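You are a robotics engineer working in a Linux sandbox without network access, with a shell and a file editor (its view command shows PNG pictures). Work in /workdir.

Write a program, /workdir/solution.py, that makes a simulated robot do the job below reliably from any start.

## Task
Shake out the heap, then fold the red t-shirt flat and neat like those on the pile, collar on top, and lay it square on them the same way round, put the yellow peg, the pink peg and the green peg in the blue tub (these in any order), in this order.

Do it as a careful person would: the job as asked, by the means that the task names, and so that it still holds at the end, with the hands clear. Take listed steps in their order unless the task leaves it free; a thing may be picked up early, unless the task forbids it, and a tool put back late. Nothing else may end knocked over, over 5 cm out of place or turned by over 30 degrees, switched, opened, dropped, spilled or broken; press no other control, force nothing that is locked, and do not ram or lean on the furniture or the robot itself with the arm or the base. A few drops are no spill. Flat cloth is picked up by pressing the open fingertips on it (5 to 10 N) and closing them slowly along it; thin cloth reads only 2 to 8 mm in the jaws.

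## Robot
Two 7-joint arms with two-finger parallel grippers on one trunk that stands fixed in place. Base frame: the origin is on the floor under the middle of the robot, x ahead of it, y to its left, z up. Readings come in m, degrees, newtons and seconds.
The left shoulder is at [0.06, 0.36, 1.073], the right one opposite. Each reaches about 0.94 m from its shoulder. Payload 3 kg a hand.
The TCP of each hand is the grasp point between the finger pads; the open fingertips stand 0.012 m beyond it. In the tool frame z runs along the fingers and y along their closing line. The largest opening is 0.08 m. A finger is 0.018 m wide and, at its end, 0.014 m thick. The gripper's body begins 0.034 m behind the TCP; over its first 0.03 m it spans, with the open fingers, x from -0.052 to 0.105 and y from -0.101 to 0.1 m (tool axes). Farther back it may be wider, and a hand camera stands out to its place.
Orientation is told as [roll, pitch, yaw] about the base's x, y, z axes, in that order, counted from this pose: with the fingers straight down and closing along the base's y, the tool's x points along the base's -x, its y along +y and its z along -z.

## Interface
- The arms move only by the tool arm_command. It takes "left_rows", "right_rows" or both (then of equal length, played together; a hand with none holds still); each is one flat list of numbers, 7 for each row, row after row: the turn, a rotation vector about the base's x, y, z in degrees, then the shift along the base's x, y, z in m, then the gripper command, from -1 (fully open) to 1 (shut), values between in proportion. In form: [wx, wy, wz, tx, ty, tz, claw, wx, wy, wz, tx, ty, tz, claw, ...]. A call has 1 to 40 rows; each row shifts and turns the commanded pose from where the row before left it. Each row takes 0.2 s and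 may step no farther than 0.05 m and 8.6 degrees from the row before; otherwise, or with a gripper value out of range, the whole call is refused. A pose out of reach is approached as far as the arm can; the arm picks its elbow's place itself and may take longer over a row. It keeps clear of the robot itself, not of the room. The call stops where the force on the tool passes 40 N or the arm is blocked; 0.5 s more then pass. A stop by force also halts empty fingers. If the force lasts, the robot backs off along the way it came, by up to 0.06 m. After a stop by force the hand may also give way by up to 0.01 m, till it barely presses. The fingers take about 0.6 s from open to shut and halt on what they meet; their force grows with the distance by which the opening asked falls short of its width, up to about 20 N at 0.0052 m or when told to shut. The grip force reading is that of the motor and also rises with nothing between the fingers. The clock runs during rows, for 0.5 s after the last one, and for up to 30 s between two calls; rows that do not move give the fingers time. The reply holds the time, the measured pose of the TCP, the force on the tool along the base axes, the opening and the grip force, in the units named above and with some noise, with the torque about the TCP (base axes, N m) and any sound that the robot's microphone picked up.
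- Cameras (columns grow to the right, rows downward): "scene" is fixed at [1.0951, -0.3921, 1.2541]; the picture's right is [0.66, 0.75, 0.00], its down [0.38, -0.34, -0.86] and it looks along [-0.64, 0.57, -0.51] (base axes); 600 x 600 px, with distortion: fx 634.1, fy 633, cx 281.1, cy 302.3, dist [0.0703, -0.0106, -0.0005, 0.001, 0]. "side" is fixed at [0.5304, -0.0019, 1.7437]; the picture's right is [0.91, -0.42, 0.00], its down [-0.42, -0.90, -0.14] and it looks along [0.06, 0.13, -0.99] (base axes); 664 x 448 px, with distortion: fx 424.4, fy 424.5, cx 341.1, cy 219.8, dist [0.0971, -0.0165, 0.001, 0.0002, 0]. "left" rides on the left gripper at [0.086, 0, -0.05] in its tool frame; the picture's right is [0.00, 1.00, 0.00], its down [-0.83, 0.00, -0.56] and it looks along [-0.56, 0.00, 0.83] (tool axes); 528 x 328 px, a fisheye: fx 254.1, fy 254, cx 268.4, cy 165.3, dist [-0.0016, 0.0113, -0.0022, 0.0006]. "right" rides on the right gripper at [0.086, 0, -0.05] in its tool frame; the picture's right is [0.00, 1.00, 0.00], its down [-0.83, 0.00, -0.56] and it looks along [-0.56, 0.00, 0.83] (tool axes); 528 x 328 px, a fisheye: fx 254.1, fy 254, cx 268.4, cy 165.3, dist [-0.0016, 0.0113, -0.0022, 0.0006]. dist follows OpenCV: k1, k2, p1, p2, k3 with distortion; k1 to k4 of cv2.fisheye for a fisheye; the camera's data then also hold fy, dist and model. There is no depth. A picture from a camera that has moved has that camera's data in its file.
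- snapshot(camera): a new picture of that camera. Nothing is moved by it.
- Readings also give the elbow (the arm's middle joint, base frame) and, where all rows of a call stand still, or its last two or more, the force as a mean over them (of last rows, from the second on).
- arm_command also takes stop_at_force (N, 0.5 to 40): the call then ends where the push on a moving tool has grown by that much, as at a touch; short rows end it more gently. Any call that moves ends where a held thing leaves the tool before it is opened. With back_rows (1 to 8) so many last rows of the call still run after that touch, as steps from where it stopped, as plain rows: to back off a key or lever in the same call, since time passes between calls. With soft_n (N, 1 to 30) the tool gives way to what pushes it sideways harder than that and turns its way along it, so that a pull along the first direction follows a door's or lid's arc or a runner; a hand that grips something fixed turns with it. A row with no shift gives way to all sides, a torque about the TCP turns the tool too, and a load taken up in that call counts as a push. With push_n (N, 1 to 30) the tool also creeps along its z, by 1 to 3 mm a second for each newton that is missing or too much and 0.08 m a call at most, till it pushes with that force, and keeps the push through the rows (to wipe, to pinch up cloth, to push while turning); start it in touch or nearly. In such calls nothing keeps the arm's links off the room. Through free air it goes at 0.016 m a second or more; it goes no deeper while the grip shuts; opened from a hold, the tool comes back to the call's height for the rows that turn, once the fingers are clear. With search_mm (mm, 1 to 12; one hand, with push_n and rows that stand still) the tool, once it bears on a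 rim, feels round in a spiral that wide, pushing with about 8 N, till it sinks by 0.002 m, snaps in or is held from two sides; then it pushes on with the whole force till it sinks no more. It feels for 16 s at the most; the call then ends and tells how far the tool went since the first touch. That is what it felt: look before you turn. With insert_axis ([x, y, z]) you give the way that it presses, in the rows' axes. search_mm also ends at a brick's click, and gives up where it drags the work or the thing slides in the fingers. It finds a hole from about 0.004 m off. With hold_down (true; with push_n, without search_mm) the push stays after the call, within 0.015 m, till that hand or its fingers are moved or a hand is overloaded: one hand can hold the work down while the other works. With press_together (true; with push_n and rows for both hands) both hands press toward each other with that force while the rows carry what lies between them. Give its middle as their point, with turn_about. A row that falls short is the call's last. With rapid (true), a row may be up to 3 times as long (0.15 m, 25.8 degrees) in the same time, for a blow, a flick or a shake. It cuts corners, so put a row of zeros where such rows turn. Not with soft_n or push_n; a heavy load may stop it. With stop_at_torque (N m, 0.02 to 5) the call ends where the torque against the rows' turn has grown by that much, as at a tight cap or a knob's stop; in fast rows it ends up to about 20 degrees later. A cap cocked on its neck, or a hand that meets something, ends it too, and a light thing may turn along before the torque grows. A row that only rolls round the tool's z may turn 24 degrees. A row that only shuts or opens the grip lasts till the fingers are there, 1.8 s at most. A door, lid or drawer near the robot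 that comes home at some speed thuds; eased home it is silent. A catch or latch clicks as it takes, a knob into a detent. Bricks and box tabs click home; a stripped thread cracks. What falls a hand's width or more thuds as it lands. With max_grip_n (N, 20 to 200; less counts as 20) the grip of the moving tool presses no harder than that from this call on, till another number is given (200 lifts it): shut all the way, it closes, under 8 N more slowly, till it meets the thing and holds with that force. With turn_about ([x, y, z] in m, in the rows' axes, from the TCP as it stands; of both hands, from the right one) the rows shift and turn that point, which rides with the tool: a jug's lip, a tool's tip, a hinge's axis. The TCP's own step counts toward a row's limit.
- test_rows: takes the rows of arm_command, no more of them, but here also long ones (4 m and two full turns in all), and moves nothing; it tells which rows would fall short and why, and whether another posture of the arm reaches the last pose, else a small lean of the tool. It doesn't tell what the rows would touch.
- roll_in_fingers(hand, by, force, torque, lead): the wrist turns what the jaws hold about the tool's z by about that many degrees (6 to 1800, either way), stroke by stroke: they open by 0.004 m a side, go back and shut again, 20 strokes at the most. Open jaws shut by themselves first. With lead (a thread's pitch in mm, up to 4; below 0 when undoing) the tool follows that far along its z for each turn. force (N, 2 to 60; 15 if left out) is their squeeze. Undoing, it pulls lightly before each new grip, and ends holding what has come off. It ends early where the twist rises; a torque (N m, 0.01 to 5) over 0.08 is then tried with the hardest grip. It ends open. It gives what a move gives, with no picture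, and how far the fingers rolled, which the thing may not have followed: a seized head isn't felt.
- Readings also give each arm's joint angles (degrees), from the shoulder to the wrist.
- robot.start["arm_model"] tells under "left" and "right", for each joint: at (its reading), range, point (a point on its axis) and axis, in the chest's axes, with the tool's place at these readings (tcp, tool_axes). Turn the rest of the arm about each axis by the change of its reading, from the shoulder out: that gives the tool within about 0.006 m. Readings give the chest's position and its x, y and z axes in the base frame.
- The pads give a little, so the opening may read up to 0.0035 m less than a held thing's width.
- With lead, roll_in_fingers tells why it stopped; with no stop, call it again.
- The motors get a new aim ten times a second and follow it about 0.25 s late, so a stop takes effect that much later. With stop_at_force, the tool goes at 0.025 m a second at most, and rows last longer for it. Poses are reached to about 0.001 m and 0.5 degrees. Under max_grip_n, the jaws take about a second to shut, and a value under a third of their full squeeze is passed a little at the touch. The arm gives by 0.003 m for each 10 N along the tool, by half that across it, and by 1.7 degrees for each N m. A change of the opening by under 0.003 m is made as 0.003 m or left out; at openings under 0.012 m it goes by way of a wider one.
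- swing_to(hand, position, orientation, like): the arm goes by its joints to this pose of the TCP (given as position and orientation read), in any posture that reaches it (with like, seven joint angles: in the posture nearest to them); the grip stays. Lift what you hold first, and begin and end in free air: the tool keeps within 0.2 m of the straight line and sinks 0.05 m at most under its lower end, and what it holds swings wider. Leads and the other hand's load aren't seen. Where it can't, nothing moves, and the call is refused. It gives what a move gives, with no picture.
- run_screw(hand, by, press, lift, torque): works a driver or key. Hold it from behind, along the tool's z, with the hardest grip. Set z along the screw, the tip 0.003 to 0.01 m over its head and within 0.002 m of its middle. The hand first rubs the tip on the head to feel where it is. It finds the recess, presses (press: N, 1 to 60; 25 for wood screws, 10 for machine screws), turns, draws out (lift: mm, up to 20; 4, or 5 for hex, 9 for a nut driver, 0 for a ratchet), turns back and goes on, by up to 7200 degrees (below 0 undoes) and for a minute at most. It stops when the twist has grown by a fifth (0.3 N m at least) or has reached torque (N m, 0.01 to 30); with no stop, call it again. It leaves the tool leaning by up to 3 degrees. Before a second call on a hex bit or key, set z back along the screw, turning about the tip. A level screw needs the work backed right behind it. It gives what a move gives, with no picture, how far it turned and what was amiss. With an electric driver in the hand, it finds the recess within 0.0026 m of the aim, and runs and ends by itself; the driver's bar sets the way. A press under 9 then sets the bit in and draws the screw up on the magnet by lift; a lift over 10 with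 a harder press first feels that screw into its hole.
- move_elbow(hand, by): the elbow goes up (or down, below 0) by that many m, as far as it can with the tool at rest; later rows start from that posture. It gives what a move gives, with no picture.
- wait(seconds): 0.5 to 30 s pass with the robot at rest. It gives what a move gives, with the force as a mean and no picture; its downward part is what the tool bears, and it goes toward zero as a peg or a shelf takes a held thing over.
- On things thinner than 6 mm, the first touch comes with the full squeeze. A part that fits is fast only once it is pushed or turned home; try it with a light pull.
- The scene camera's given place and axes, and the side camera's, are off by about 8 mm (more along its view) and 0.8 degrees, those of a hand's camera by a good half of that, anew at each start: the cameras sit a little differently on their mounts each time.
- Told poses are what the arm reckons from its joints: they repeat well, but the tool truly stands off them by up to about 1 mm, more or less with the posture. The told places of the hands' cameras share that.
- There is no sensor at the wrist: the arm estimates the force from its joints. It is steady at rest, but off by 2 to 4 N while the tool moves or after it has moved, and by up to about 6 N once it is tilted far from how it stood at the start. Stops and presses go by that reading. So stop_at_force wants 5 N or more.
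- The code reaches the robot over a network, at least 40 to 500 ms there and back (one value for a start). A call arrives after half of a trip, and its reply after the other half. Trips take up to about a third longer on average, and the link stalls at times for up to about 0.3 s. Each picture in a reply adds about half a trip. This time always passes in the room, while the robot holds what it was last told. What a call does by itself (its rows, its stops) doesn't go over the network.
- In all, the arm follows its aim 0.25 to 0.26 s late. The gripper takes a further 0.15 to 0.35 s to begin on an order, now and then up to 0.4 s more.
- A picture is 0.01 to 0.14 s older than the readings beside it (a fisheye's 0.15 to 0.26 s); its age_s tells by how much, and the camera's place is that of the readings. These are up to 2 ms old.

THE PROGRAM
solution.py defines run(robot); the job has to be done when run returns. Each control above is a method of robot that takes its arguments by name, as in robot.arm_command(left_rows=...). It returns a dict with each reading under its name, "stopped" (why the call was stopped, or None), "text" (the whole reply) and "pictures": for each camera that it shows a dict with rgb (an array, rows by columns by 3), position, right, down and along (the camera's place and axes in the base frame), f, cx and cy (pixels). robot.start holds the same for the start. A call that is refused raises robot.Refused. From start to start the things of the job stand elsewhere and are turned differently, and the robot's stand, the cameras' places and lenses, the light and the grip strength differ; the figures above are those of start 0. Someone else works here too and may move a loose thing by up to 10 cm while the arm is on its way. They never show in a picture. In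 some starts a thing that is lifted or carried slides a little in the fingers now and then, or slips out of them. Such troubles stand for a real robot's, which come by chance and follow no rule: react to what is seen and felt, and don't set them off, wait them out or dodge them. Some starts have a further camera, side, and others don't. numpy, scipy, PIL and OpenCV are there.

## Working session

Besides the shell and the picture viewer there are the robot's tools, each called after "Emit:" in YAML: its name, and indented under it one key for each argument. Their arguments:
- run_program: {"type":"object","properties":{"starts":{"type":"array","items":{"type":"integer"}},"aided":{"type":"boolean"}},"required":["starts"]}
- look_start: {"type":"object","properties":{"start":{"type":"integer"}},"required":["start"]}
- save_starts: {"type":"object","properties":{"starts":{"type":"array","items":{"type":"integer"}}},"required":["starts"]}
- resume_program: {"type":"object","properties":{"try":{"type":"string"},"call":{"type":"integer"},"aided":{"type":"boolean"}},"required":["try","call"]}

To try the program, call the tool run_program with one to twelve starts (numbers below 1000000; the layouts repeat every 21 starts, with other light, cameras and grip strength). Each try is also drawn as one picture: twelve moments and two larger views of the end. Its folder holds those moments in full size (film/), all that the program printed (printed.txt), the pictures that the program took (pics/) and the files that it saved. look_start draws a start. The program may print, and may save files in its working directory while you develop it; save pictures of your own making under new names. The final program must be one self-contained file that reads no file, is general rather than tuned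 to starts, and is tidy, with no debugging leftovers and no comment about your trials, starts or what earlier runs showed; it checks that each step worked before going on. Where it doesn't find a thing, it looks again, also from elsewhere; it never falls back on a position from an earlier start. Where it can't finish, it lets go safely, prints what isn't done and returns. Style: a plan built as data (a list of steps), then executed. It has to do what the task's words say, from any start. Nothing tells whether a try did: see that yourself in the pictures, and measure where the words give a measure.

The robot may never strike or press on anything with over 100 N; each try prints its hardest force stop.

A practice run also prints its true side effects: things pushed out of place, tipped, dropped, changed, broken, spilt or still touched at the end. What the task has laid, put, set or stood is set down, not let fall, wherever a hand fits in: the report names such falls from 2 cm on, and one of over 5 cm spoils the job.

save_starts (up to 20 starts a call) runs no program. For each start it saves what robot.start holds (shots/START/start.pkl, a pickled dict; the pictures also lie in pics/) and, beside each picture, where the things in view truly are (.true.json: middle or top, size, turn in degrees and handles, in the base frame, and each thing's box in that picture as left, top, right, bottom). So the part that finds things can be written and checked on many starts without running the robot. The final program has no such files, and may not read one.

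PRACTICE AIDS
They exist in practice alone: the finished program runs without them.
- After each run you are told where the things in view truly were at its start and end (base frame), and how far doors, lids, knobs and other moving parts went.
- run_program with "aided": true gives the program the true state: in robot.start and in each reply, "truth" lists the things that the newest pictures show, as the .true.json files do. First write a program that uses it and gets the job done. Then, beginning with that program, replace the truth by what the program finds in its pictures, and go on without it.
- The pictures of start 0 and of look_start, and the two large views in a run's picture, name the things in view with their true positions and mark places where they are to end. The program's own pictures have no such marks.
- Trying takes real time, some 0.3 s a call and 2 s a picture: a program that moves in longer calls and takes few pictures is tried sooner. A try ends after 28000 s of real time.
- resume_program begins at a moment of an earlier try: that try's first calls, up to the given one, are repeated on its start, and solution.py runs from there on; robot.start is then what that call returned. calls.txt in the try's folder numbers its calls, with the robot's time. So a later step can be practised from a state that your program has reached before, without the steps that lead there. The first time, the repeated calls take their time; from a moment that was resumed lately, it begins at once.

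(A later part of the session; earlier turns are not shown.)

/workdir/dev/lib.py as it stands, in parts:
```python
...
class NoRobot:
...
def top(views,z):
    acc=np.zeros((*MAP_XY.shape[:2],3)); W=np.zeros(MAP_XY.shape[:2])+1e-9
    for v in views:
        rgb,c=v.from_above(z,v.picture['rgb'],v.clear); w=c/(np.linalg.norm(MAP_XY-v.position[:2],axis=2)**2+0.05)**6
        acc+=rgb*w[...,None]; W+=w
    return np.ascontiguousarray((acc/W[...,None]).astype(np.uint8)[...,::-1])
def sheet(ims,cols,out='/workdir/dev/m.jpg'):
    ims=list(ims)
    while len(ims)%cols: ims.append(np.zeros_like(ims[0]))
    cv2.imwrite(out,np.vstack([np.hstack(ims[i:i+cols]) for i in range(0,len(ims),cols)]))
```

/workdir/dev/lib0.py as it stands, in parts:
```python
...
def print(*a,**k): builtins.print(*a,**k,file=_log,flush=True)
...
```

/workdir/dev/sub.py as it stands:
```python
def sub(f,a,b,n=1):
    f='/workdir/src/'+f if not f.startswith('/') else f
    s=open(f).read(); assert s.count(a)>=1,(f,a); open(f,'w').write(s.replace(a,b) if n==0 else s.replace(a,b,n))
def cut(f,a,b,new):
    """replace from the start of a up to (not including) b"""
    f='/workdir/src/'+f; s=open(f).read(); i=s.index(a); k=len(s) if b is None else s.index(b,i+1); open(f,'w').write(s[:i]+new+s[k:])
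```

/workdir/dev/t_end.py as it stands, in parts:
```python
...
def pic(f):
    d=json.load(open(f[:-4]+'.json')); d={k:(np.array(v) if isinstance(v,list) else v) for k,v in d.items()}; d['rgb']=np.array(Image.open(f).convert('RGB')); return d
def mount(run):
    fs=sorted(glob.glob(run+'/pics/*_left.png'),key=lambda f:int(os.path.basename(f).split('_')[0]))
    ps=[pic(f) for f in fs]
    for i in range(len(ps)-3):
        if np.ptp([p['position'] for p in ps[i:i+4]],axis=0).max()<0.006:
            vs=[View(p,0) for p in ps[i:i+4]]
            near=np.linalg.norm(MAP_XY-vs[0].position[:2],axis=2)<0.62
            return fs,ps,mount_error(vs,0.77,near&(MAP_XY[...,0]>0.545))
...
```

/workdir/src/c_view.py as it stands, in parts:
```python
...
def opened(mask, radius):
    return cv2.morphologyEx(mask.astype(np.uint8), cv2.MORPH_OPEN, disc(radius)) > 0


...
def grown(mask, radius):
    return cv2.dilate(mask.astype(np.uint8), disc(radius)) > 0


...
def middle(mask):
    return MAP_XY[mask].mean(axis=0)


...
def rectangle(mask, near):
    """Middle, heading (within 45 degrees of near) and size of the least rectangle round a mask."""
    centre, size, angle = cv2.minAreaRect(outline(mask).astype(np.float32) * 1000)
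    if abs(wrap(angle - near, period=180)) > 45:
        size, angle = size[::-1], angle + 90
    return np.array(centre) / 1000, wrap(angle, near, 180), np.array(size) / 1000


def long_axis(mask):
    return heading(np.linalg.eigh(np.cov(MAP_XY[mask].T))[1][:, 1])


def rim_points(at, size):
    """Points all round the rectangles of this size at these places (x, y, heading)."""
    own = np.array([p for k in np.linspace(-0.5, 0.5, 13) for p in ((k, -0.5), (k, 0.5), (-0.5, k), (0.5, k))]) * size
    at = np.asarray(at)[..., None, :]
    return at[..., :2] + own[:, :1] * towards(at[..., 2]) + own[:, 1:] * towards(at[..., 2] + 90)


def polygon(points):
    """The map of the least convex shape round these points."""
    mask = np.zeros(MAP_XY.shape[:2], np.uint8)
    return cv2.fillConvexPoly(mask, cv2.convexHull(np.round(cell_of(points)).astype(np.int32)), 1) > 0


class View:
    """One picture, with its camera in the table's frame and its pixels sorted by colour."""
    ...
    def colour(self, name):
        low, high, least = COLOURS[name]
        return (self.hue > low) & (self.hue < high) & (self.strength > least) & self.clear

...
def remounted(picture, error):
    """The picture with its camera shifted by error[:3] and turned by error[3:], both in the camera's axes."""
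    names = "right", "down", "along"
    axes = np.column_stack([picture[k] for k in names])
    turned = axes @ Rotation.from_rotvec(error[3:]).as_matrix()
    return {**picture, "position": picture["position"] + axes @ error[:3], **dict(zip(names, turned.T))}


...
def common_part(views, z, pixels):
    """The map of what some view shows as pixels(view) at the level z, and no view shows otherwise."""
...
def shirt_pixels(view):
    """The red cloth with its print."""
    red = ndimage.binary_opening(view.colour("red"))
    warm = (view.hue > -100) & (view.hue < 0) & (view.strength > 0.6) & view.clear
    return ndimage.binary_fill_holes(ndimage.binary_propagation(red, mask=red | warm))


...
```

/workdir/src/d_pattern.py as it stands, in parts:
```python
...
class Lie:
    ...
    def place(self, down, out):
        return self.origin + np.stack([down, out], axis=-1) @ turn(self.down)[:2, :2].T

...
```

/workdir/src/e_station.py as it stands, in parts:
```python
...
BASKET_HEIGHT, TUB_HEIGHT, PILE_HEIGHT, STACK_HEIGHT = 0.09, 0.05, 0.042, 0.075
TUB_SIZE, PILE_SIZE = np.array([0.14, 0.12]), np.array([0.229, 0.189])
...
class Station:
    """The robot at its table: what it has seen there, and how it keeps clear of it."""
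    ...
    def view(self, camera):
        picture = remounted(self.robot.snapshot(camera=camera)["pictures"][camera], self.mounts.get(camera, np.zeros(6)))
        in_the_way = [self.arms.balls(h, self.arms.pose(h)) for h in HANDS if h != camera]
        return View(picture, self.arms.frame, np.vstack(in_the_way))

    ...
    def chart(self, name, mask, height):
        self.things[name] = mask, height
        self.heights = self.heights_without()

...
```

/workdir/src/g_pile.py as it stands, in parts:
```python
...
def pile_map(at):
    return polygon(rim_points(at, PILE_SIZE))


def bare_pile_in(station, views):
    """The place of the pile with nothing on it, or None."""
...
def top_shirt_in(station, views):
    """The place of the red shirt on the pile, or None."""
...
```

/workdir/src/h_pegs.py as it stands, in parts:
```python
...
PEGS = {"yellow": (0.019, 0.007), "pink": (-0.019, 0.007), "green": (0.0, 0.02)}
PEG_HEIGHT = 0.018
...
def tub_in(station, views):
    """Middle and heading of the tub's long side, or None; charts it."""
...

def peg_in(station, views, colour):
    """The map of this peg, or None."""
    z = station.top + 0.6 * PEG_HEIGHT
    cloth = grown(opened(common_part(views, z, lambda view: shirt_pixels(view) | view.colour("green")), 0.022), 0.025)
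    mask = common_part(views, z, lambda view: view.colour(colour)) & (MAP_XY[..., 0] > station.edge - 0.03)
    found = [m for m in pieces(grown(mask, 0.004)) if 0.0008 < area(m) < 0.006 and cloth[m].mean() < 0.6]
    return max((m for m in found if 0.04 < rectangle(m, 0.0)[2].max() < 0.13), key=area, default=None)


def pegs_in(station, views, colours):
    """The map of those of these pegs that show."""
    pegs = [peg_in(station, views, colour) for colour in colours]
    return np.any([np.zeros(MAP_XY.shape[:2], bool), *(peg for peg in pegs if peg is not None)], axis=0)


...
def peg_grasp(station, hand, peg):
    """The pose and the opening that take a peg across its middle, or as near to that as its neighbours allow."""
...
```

View /workdir/dev/m.jpg

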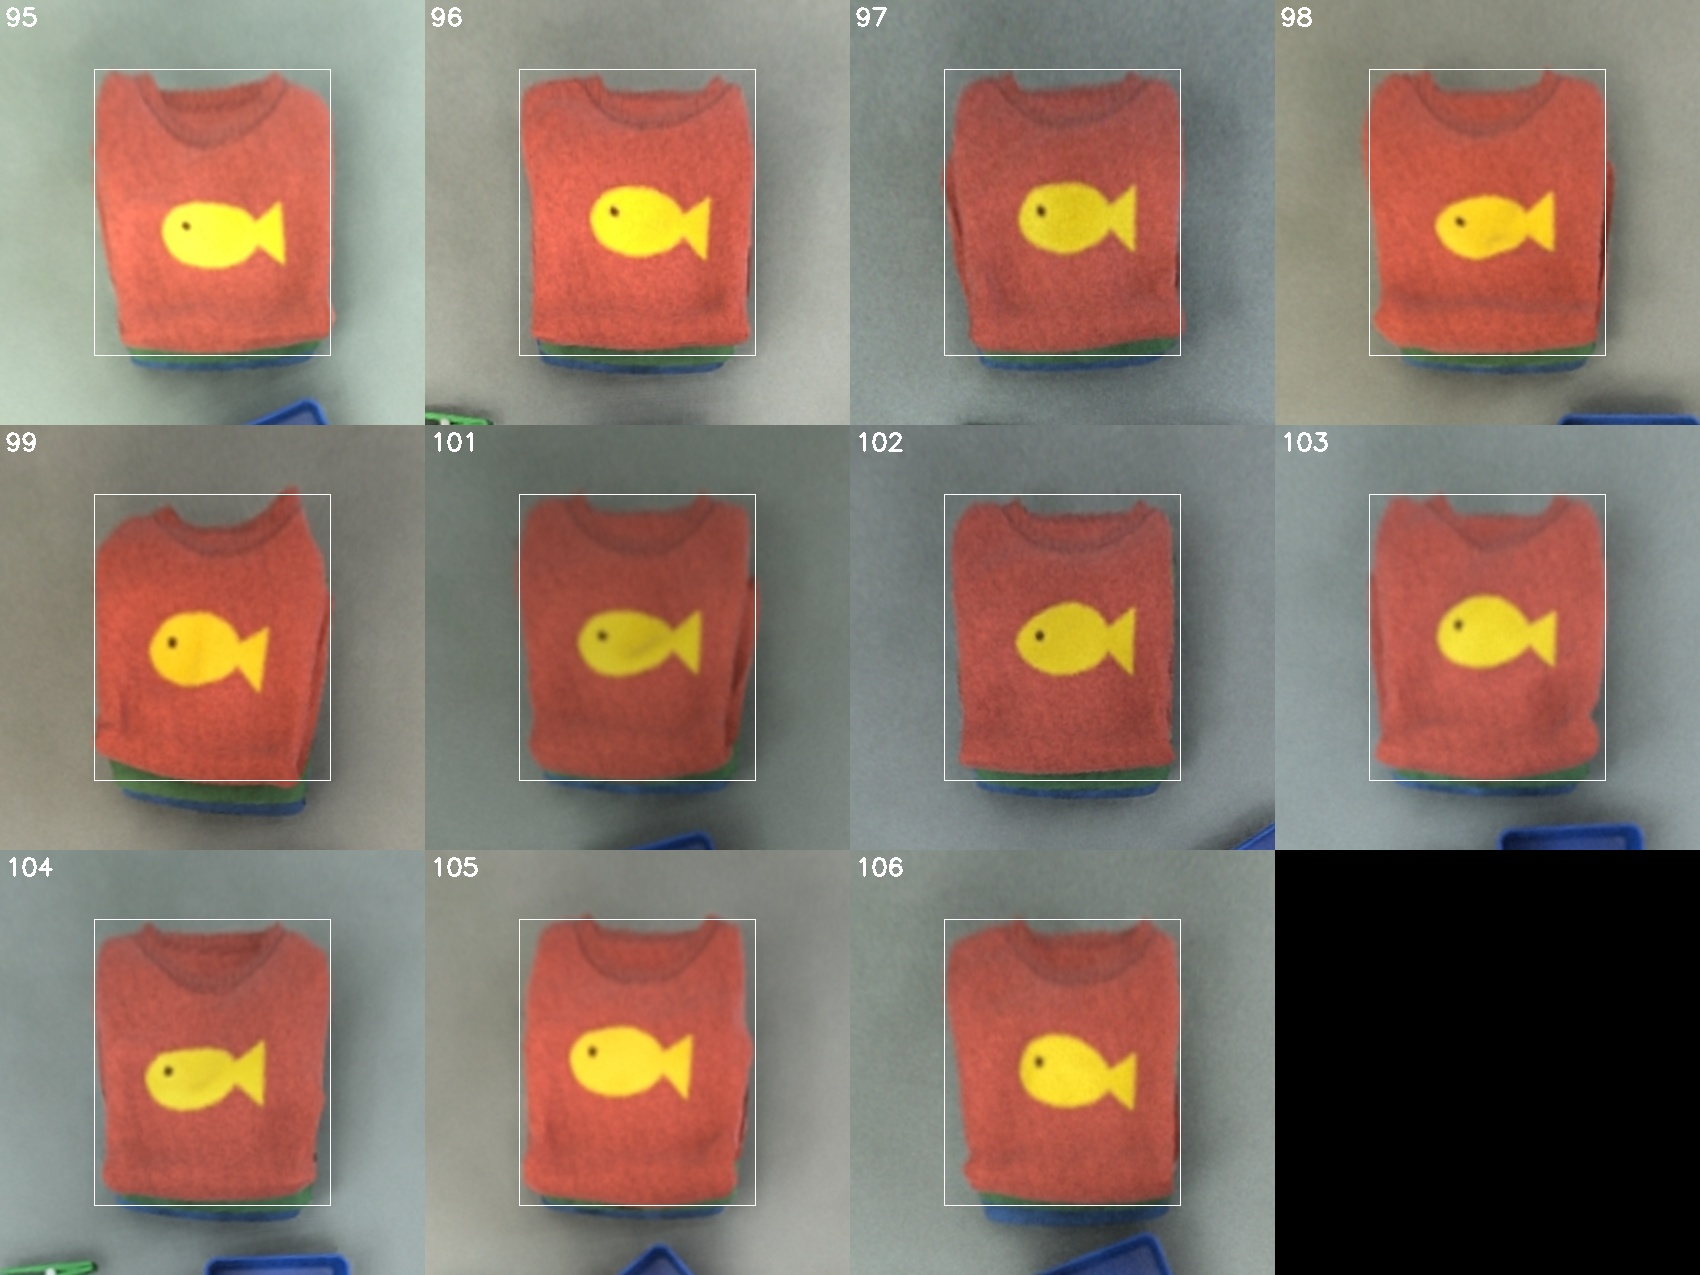

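```bash
cd /workdir; cat > dev/t_peg98.py <<'E'
import sys,json
exec(open('/workdir/dev/t_end.py').read().split('ims=[];raws')[0])
def scene(n,run='051'):
    run=f'/workdir/runs/{run}_start{n}'
    fs,ps,e=mount(run)
    cand=[i for i,p in enumerate(ps) if abs(p['right'][1])>0.97 and 1.16<p['position'][2]<1.185 and p['position'][0]>0.58]
    i=cand[-1]; st=Station(NoRobot()); st.edge=0.515; st.top=0.74; st.pile=np.array([0,0,-10.])
    st.pile=top_shirt_in(st,[View(remounted(ps[i],e),0)]); st.chart('pile',pile_map(st.pile),STACK_HEIGHT)
    return st,[(os.path.basename(f),remounted(p,e)) for f,p in zip(fs[i+1:],ps[i+1:])]
if __name__=='__main__':
  ims=[]
  for n in sys.argv[1:]:
    st,ps=scene(n); print(n,st.pile)
    for f,p in ps:
        v=View(p,0)
        if p['position'][2]>1.05: tub_in(st,[v])
        peg=peg_in(st,[v],'green')
        if peg is None: continue
        st.chart("pegs", pegs_in(st,[v], {'yellow','pink'}), PEG_HEIGHT)
        try: r=peg_grasp(st,'left',peg)
        except Trouble as t: r=t
        print(f,p['position'],rectangle(peg,long_axis(peg)),r)
        last=v,peg
        if len(ims)<8 and f>ps[8][0]:
            im=top([v],0.751); im[(st.heights>0)&~cv2.erode((st.heights>0).astype(np.uint8),np.ones((3,3))).astype(bool)]=255
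            ims.append(cv2.resize(im[90:370,440:700][::-1,::-1],None,fx=2,fy=2))
  sheet(ims[:6],3)
E
python3 dev/t_peg98.py 98 | cut -c1-230 | head -50
```

```text
98 [  0.888   0.253 -22.443]
218_left.png [0.638 0.478 1.126] (array([0.688, 0.4  ]), np.float64(95.71059226989746), array([0.096, 0.034])) (array([  0.69 ,   0.38 ,   0.757, -84.289,   0.   ,   0.   ]), np.float64(0.04))
220_left.png [0.522 0.505 0.937] (array([0.687, 0.399]), np.float64(90.0), array([0.102, 0.046])) (array([  0.687,   0.399,   0.757, -90.   ,   0.   ,  -0.   ]), np.float64(0.04))
230_left.png [0.637 0.472 1.127] (array([0.685, 0.401]), np.float64(90.0), array([0.094, 0.034])) (array([  0.685,   0.411,   0.757, -90.   ,   0.   ,  -0.   ]), np.float64(0.04))
233_left.png [0.64  0.478 1.127] (array([0.685, 0.4  ]), np.float64(90.0), array([0.092, 0.034])) (array([  0.685,   0.41 ,   0.757, -90.   ,   0.   ,  -0.   ]), np.float64(0.04))
235_left.png [0.627 0.502 0.937] (array([0.686, 0.398]), np.float64(90.0), array([0.1  , 0.036])) (array([  0.686,   0.398,   0.757, -90.   ,   0.   ,  -0.   ]), np.float64(0.04))
245_left.png [0.638 0.473 1.126] (array([0.687, 0.4  ]), np.float64(93.36646056175232), array([0.096, 0.034])) (array([  0.687,   0.4  ,   0.757, -86.634,   0.   ,   0.   ]), np.float64(0.04))
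248_left.png [0.641 0.478 1.127] (array([0.685, 0.4  ]), np.float64(90.0), array([0.096, 0.034])) (array([  0.685,   0.4  ,   0.757, -90.   ,   0.   ,   0.   ]), np.float64(0.04))
250_left.png [0.69  0.49  0.937] (array([0.782, 0.213]), np.float64(90.0), array([0.11 , 0.036])) no hand fits round the peg
254_left.png [0.636 0.473 1.126] (array([0.685, 0.401]), np.float64(90.0), array([0.094, 0.034])) (array([  0.685,   0.401,   0.757, -90.   ,   0.   ,   0.   ]), np.float64(0.04))
256_left.png [0.69  0.492 0.937] (array([0.782, 0.215]), np.float64(90.0), array([0.11 , 0.036])) no hand fits round the peg
261_left.png [0.637 0.473 1.127] (array([0.685, 0.4  ]), np.float64(90.0), array([0.096, 0.034])) (array([  0.685,   0.4  ,   0.757, -90.   ,   0.   ,   0.   ]), np.float64(0.04))
263_left.png [0.69  0.491 0.937] (array([0.782, 0.214]), np.float64(90.0), array([0.112, 0.036])) no hand fits round the peg
267_left.png [0.636 0.472 1.126] (array([0.686, 0.399]), np.float64(90.0), array([0.094, 0.032])) (array([  0.686,   0.399,   0.757, -90.   ,   0.   ,   0.   ]), np.float64(0.04))
269_left.png [0.692 0.49  0.937] (array([0.782, 0.214]), np.float64(90.0), array([0.108, 0.036])) no hand fits round the peg
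273_left.png [0.635 0.472 1.127] (array([0.685, 0.399]), np.float64(90.0), array([0.094, 0.034])) (array([  0.685,   0.399,   0.757, -90.   ,   0.   ,   0.   ]), np.float64(0.04))
275_left.png [0.69  0.491 0.936] (array([0.782, 0.213]), np.float64(90.0), array([0.11 , 0.036])) no hand fits round the peg
279_left.png [0.636 0.473 1.126] (array([0.686, 0.401]), np.float64(90.0), array([0.094, 0.032])) (array([  0.686,   0.401,   0.757, -90.   ,   0.   ,   0.   ]), np.float64(0.04))
281_left.png [0.691 0.492 0.937] (array([0.786, 0.213]), np.float64(78.69007110595703), array([0.109, 0.037])) no hand fits round the peg
286_left.png [0.636 0.473 1.126] (array([0.686, 0.401]), np.float64(90.0), array([0.094, 0.032])) (array([  0.686,   0.401,   0.757, -90.   ,   0.   ,   0.   ]), np.float64(0.04))
288_left.png [0.691 0.492 0.936] (array([0.782, 0.211]), np.float64(90.0), array([0.11 , 0.036])) no hand fits round the peg
298_left.png [0.504 0.348 1.177] (array([0.686, 0.402]), np.float64(90.0), array([0.096, 0.04 ])) (array([  0.686,   0.402,   0.757, -90.   ,   0.   ,   0.   ]), np.float64(0.04))
302_left.png [0.639 0.478 1.127] (array([0.685, 0.399]), np.float64(90.0), array([0.094, 0.034])) (array([  0.685,   0.399,   0.757, -90.   ,   0.   ,   0.   ]), np.float64(0.04))
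304_left.png [0.69  0.49  0.937] (array([0.781, 0.213]), np.float64(90.0), array([0.11 , 0.034])) no hand fits round the peg
308_left.png [0.637 0.473 1.128] (array([0.685, 0.4  ]), np.float64(90.0), array([0.092, 0.034])) (array([  0.685,   0.4  ,   0.757, -90.   ,   0.   ,   0.   ]), np.float64(0.04))
311_left.png [0.689 0.491 0.936] (array([0.782, 0.214]), np.float64(90.0), array([0.108, 0.036])) no hand fits round the peg
315_left.png [0.636 0.473 1.126] (array([0.685, 0.4  ]), np.float64(90.0), array([0.096, 0.034])) (array([  0.685,   0.4  ,   0.757, -90.   ,   0.   ,   0.   ]), np.float64(0.04))
317_left.png [0.69  0.491 0.937] (array([0.782, 0.213]), np.float64(90.0), array([0.11 , 0.036])) no hand fits round the peg
321_left.png [0.636 0.473 1.127] (array([0.685, 0.4  ]), np.float64(90.0), array([0.096, 0.034])) (array([  0.685,   0.4  ,   0.757, -90.   ,   0.   ,   0.   ]), np.float64(0.04))
323_left.png [0.69  0.491 0.937] (array([0.781, 0.212]), np.float64(90.0), array([0.108, 0.034])) no hand fits round the peg
327_left.png [0.636 0.473 1.126] (array([0.685, 0.401]), np.float64(90.0), array([0.094, 0.034])) (array([  0.685,   0.401,   0.757, -90.   ,   0.   ,   0.   ]), np.float64(0.04))
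329_left.png [0.691 0.492 0.936] (array([0.782, 0.213]), np.float64(90.0), array([0.11 , 0.036])) no hand fits round the peg
333_left.png [0.637 0.473 1.127] (array([0.688, 0.401]), np.float64(95.71059322357178), array([0.094, 0.033])) (array([  0.688,   0.401,   0.757, -84.289,   0.   ,   0.   ]), np.float64(0.04))
335_left.png [0.684 0.492 0.936] (array([0.686, 0.398]), np.float64(90.0), array([0.1  , 0.032])) (array([  0.686,   0.398,   0.757, -90.   ,   0.   ,  -0.   ]), np.float64(0.04))
340_left.png [0.636 0.473 1.127] (array([0.685, 0.4  ]), np.float64(90.0), array([0.096, 0.034])) (array([  0.685,   0.4  ,   0.757, -90.   ,   0.   ,   0.   ]), np.float64(0.04))
342_left.png [0.69  0.491 0.936] (array([0.782, 0.212]), np.float64(90.0), array([0.112, 0.036])) no hand fits round the peg
352_left.png [0.504 0.349 1.178] (array([0.686, 0.401]), np.float64(90.0), array([0.094, 0.04 ])) (array([  0.686,   0.401,   0.757, -90.   ,   0.   ,   0.   ]), np.float64(0.04))
356_left.png [0.639 0.477 1.126] (array([0.685, 0.4  ]), np.float64(90.0), array([0.096, 0.034])) (array([  0.685,   0.4  ,   0.757, -90.   ,   0.   ,   0.   ]), np.float64(0.04))
358_left.png [0.691 0.492 0.937] (array([0.781, 0.215]), np.float64(90.0), array([0.11 , 0.034])) no hand fits round the peg
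362_left.png [0.636 0.472 1.127] (array([0.685, 0.4  ]), np.float64(90.0), array([0.096, 0.034])) (array([  0.685,   0.4  ,   0.757, -90.   ,   0.   ,   0.   ]), np.float64(0.04))
364_left.png [0.691 0.491 0.937] (array([0.779, 0.212]), np.float64(95.19442892074585), array([0.11 , 0.038])) no hand fits round the peg
369_left.png [0.635 0.474 1.126] (array([0.685, 0.399]), np.float64(90.0), array([0.094, 0.034])) (array([  0.685,   0.399,   0.757, -90.   ,   0.   ,   0.   ]), np.float64(0.04))
371_left.png [0.689 0.49  0.937] (array([0.782, 0.213]), np.float64(90.0), array([0.11 , 0.036])) no hand fits round the peg
375_left.png [0.636 0.474 1.126] (array([0.685, 0.4  ]), np.float64(90.0), array([0.096, 0.034])) (array([  0.685,   0.4  ,   0.757, -90.   ,   0.   ,   0.   ]), np.float64(0.04))
377_left.png [0.69  0.492 0.937] (array([0.686, 0.398]), np.float64(90.0), array([0.1  , 0.032])) (array([  0.686,   0.398,   0.757, -90.   ,   0.   ,  -0.   ]), np.float64(0.04))
388_left.png [0.635 0.473 1.127] (array([0.625, 0.23 ]), np.float64(122.0053825378418), array([0.094, 0.03 ])) (array([  0.61 ,   0.254,   0.757, -57.995,   5.3  ,  -8.48 ]), np.float64(0.04))
396_left.png [0.504 0.348 1.178] (array([0.629, 0.234]), np.float64(121.50426483154297), array([0.094, 0.03 ])) (array([  0.614,   0.258,   0.757, -58.496,   5.226,  -8.526]), np.float64(0.04))
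```

View /workdir/dev/m.jpg

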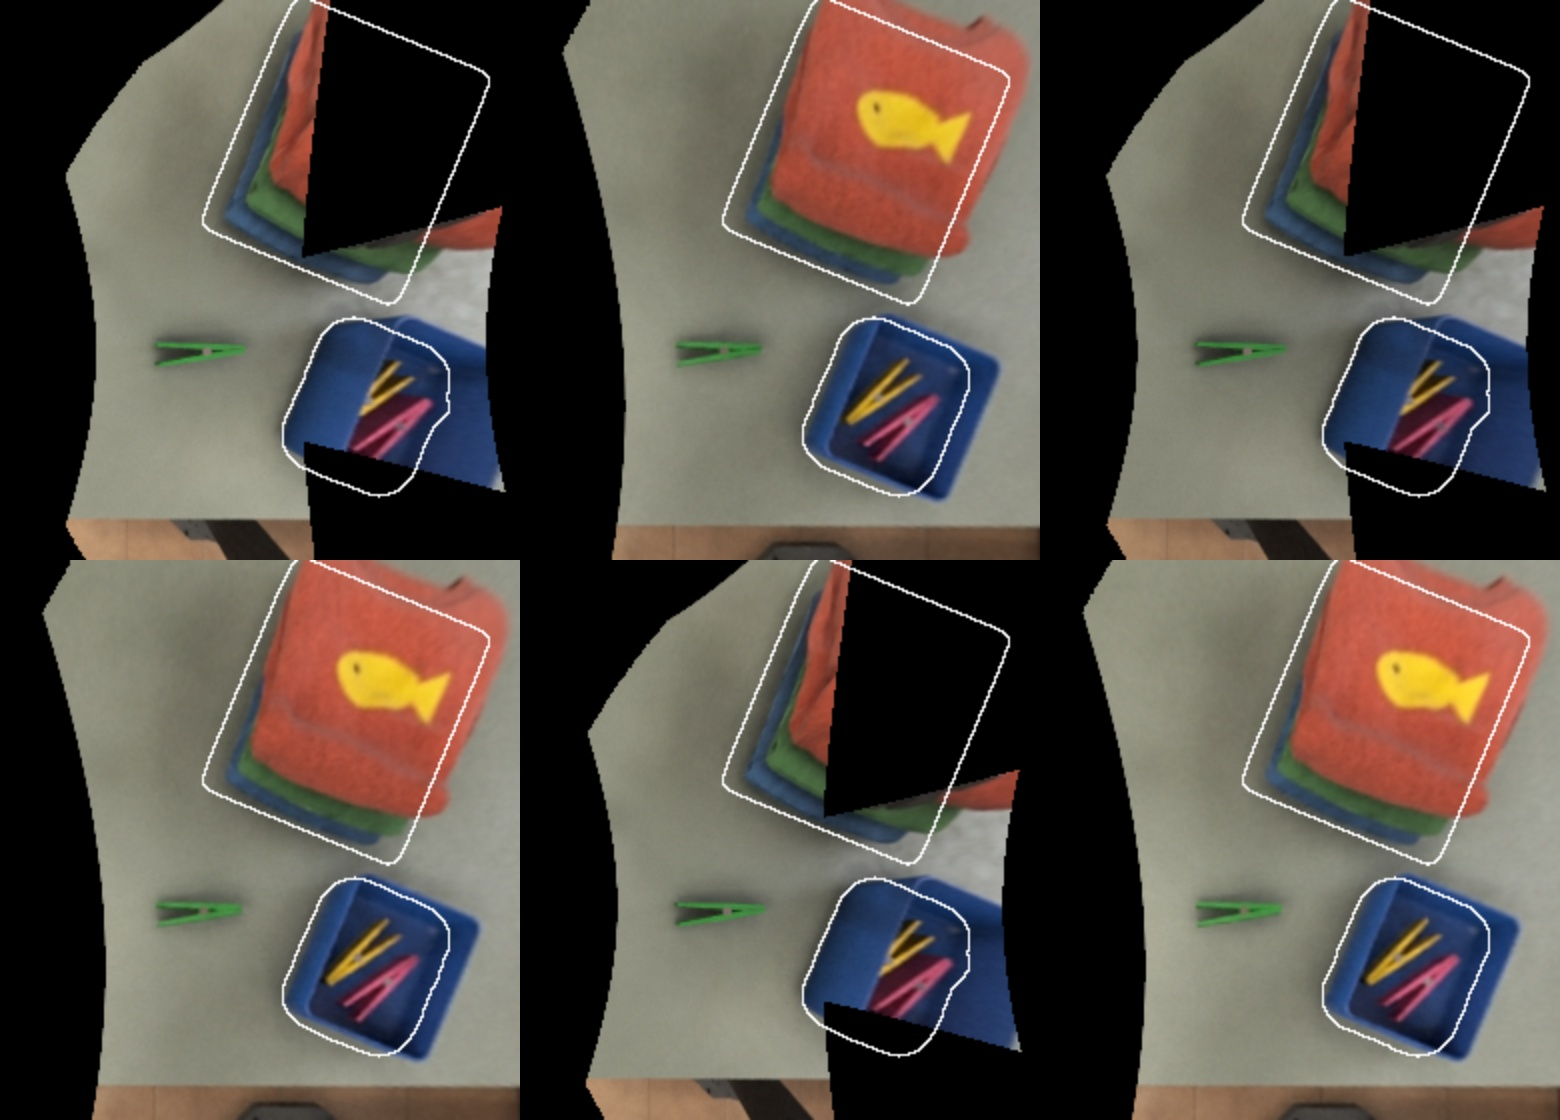

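```bash
cd /workdir; python3 - <<'E'
exec(open('dev/sub.py').read())
sub('h_pegs.py','''def peg_in(station, views, colour):
    """The map of this peg, or None."""
    z = station.top + 0.6 * PEG_HEIGHT
    cloth = grown(opened(common_part(views, z, lambda view: shirt_pixels(view) | view.colour("green")), 0.022), 0.025)
''','''def behind_pile(station, eye, z):
    """The map of the level z that the pile covers, as seen from this place."""
    rim = rim_points(station.pile, PILE_SIZE + 0.01)
    return polygon(np.vstack([rim, eye[:2] + (rim - eye[:2]) * (eye[2] - z) / (eye[2] - station.top - PILE_HEIGHT)]))


def peg_in(station, views, colour):
    """The map of this peg, or None."""
    z = station.top + 0.6 * PEG_HEIGHT
    cloth = grown(opened(common_part(views, z, lambda view: shirt_pixels(view) | view.colour("green")), 0.022), 0.025)
    if station.pile is not None:
        cloth |= behind_pile(station, views[0].position, z)
''')
E
cat > dev/t_pegall.py <<'E'
import sys
__name__='x'
exec(open('/workdir/dev/t_peg98.py').read())
for n in sys.argv[1:]:
    st,ps=scene(n); pile=st.pile.copy(); same=0
    for f,p in ps[:26]:
        v=View(p,0)
        for col in PEGS:
            st.pile=None; a=peg_in(st,[v],col); st.pile=pile; b=peg_in(st,[v],col)
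            A,B=[None if m is None else middle(m).round(3) for m in (a,b)]
            if (A is None)!=(B is None) or A is not None and np.abs(A-B).max()>0.001: print(n,f,col,A,'->',B)
            else: same+=1
    print(n,'same',same,flush=True)
E
(python3 dev/t_pegall.py 95 96 97 98 99 > /tmp/a.txt & python3 dev/t_pegall.py 101 102 103 104 105 106 > /tmp/b.txt; wait); cat /tmp/a.txt /tmp/b.txt
```

```text
95 same 33
96 same 30
97 same 30
98 250_left.png green [0.782 0.207] -> [0.687 0.401]
98 256_left.png green [0.783 0.208] -> [0.687 0.402]
98 263_left.png green [0.783 0.207] -> [0.687 0.402]
98 269_left.png green [0.782 0.207] -> [0.687 0.402]
98 275_left.png green [0.783 0.207] -> [0.687 0.402]
98 281_left.png green [0.783 0.207] -> [0.687 0.402]
98 288_left.png green [0.783 0.206] -> [0.687 0.402]
98 304_left.png green [0.783 0.207] -> [0.687 0.402]
98 311_left.png green [0.783 0.206] -> [0.687 0.402]
98 same 69
99 256_left.png yellow [0.97  0.205] -> [0.643 0.308]
99 271_left.png green [0.792 0.283] -> [0.686 0.523]
99 same 34
101 same 30
102 same 30
103 same 30
104 same 30
105 same 30
106 same 30
```

```bash
cd /workdir; cat > dev/t_home.py <<'E'
import sys
exec(open('/workdir/dev/t_end.py').read().split('ims=[];raws')[0])
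for n in sys.argv[2:]:
    fs,ps,e=mount(f'/workdir/runs/{sys.argv[1]}_start{n}')
    cand=[p for p in ps if abs(p['right'][1])>0.97 and 1.16<p['position'][2]<1.185 and p['position'][0]>0.5]
    st=Station(NoRobot()); out=[]
    for p in cand:
        v=[View(remounted(p,e),0)]; st.pile=None; b=bare_pile_in(st,v); tag='bare'
        if b is None: st.pile=np.zeros(3); b=top_shirt_in(st,v); tag='red'
        if b is not None: out.append((tag,b))
    home=out[0][1]; end=out[-1][1]; last_bare=[b for t,b in out if t=='bare'][-1]; first_red=[b for t,b in out if t=='red'][0]
    end=end+last_bare-first_red
    print(n,'home',home,'end',end,'off %.3f turn %.1f'%(np.linalg.norm(end[:2]-home[:2]),end[2]-home[2]),'red-bare',first_red-last_bare,len(out))
E
python3 dev/t_home.py 051 95 96 97 98 99 101 102 103 104 105 106; grep -n -i -E "force|stopped" runs/051_start{95,96,101,102,103,104,105,106}/calls.txt | grep -v stop_at_force | cut -c1-220 | head -20; head -c 600 runs/051_start96/calls.txt
```

```text
95 home [ 0.847  0.21  -4.635] end [  0.841   0.206 -19.355] off 0.008 turn -14.7 red-bare [ 0.002 -0.003 -2.781] 4
96 home [0.843 0.22  3.814] end [ 0.843  0.213 -3.971] off 0.007 turn -7.8 red-bare [ 0.007  0.    -1.739] 5
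97 home [0.893 0.38  6.633] end [ 0.878  0.374 -1.964] off 0.015 turn -8.6 red-bare [ 0.004  0.003 -2.521] 5
98 home [  0.894   0.249 -12.529] end [  0.883   0.254 -21.3  ] off 0.012 turn -8.8 red-bare [ 0.006 -0.001 -1.142] 6
99 home [ 0.896  0.334 -3.366] end [  0.886   0.344 -14.429] off 0.014 turn -11.1 red-bare [ 0.014 -0.002  3.868] 6
101 home [ 0.859  0.339 -9.462] end [  0.854   0.335 -14.565] off 0.007 turn -5.1 red-bare [-0.    -0.001  0.804] 4
102 home [ 0.884  0.279 -7.595] end [  0.881   0.284 -20.214] off 0.006 turn -12.6 red-bare [ 0.007 -0.003  1.779] 8
103 home [0.867 0.39  3.991] end [ 0.87   0.381 -7.997] off 0.010 turn -12.0 red-bare [ 0.002 -0.001 -0.133] 4
104 home [0.848 0.241 0.   ] end [ 0.831  0.236 -7.792] off 0.018 turn -7.8 red-bare [ 0.005  0.002 -1.123] 6
105 home [0.892 0.177 5.194] end [ 0.872  0.178 -8.138] off 0.020 turn -13.3 red-bare [ 0.002 -0.005  0.168] 8
106 home [ 0.863  0.226 -5.194] end [  0.85    0.234 -17.729] off 0.016 turn -12.5 red-bare [ 0.001 -0.001 -1.45 ] 6
1 2.2 s arm_command
2 2.4 s snapshot
3 2.7 s snapshot
4 6.1 s arm_command
5 6.3 s snapshot
6 6.5 s snapshot
7 9.7 s arm_command
8 9.9 s snapshot
9 10.1 s snapshot
10 12.7 s arm_command
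11 12.9 s snapshot
12 13.2 s snapshot
13 16.3 s arm_command
14 16.5 s snapshot
15 16.8 s snapshot
16 21.8 s arm_command
17 21.9 s snapshot
18 22.2 s snapshot
19 25.0 s arm_command
20 25.2 s snapshot
21 25.5 s snapshot
22 29.5 s arm_command
23 33.5 s arm_command
24 35.0 s arm_command
25 38.3 s arm_command
26 38.5 s snapshot
27 38.8 s snapshot
28 41.3 s arm_command
29 45.6 s arm_command
30 47.5 s arm_command
31 51
```

```bash
cd /workdir; sed -i 's/(eye\[2\] - station.top - PILE_HEIGHT))\]))/(eye[2] - station.top - STACK_HEIGHT))]))/' src/h_pegs.py; grep -n "STACK_HEIGHT" src/h_pegs.py; cat > dev/t_looks.py <<'E'
import sys
exec(open('/workdir/dev/t_end.py').read().split('ims=[];raws')[0])
run=f'/workdir/runs/{sys.argv[1]}_start{sys.argv[2]}'; a,b=int(sys.argv[3]),int(sys.argv[4])
fs=[f for f in sorted(glob.glob(run+'/pics/*.png')) if a<=int(os.path.basename(f)[:3])<=b]
ims=[]
for f in fs:
    p=pic(f)
    if p.get('model')!='fisheye': continue
    im=top([View(p,0)],0.746)[60:400,170:630][::-1,::-1].copy(); cv2.putText(im,os.path.basename(f)[:-4],(5,20),0,0.6,(255,255,255),2); ims.append(im)
sheet(ims[:20],4)
E
python3 dev/t_looks.py 051 96 22 190; sed -n 60,130p runs/051_start96/calls.txt | awk '{printf "%s %s %s | ", $1,$2,substr($4,1,4)}'
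```

```text
60 128.7 arm_ | 61 129.5 arm_ | 62 131.0 arm_ | 63 134.1 arm_ | 64 140.9 arm_ | 65 142.3 arm_ | 66 143.7 arm_ | 67 147.0 arm_ | 68 147.2 snap | 69 147.5 snap | 70 149.8 arm_ | 71 150.0 snap | 72 150.2 snap | 73 153.8 arm_ | 74 153.9 snap | 75 154.2 snap | 76 156.7 arm_ | 77 161.9 arm_ | 78 163.8 arm_ | 79 168.1 arm_ | 80 171.8 arm_ | 81 175.4 arm_ | 82 179.5 arm_ | 83 181.4 arm_ | 84 181.5 snap | 85 185.0 arm_ | 86 187.1 arm_ | 87 190.8 arm_ | 88 192.1 arm_ | 89 193.5 arm_ | 90 197.5 arm_ | 91 201.0 arm_ | 92 205.1 arm_ | 93 207.0 arm_ | 94 207.2 snap | 95 210.8 arm_ | 96 213.0 arm_ | 97 216.8 arm_ | 98 219.9 arm_ | 99 223.9 arm_ | 100 224.8 arm_ | 101 226.7 arm_ | 102 231.7 arm_ | 103 233.2 arm_ | 104 234.7 arm_ | 105 236.9 arm_ | 106 237.1 snap | 107 241.1 arm_ | 108 242.8 arm_ | 109 245.9 arm_ | 110 247.6 arm_ | 111 248.9 arm_ | 112 250.4 arm_ | 113 253.7 arm_ | 114 255.6 arm_ | 115 262.1 arm_ | 116 265.3 arm_ | 117 268.5 arm_ | 118 269.4 arm_ | 119 271.3 arm_ | 120 276.3 arm_ | 121 277.8 arm_ | 122 279.3 arm_ | 123 281.3 arm_ | 124 281.5 snap | 125 285.6 arm_ | 126 287.7 arm_ | 127 294.2 arm_ | 128 297.4 arm_ | 129 301.3 arm_ | 130 302.2 arm_ | 
```

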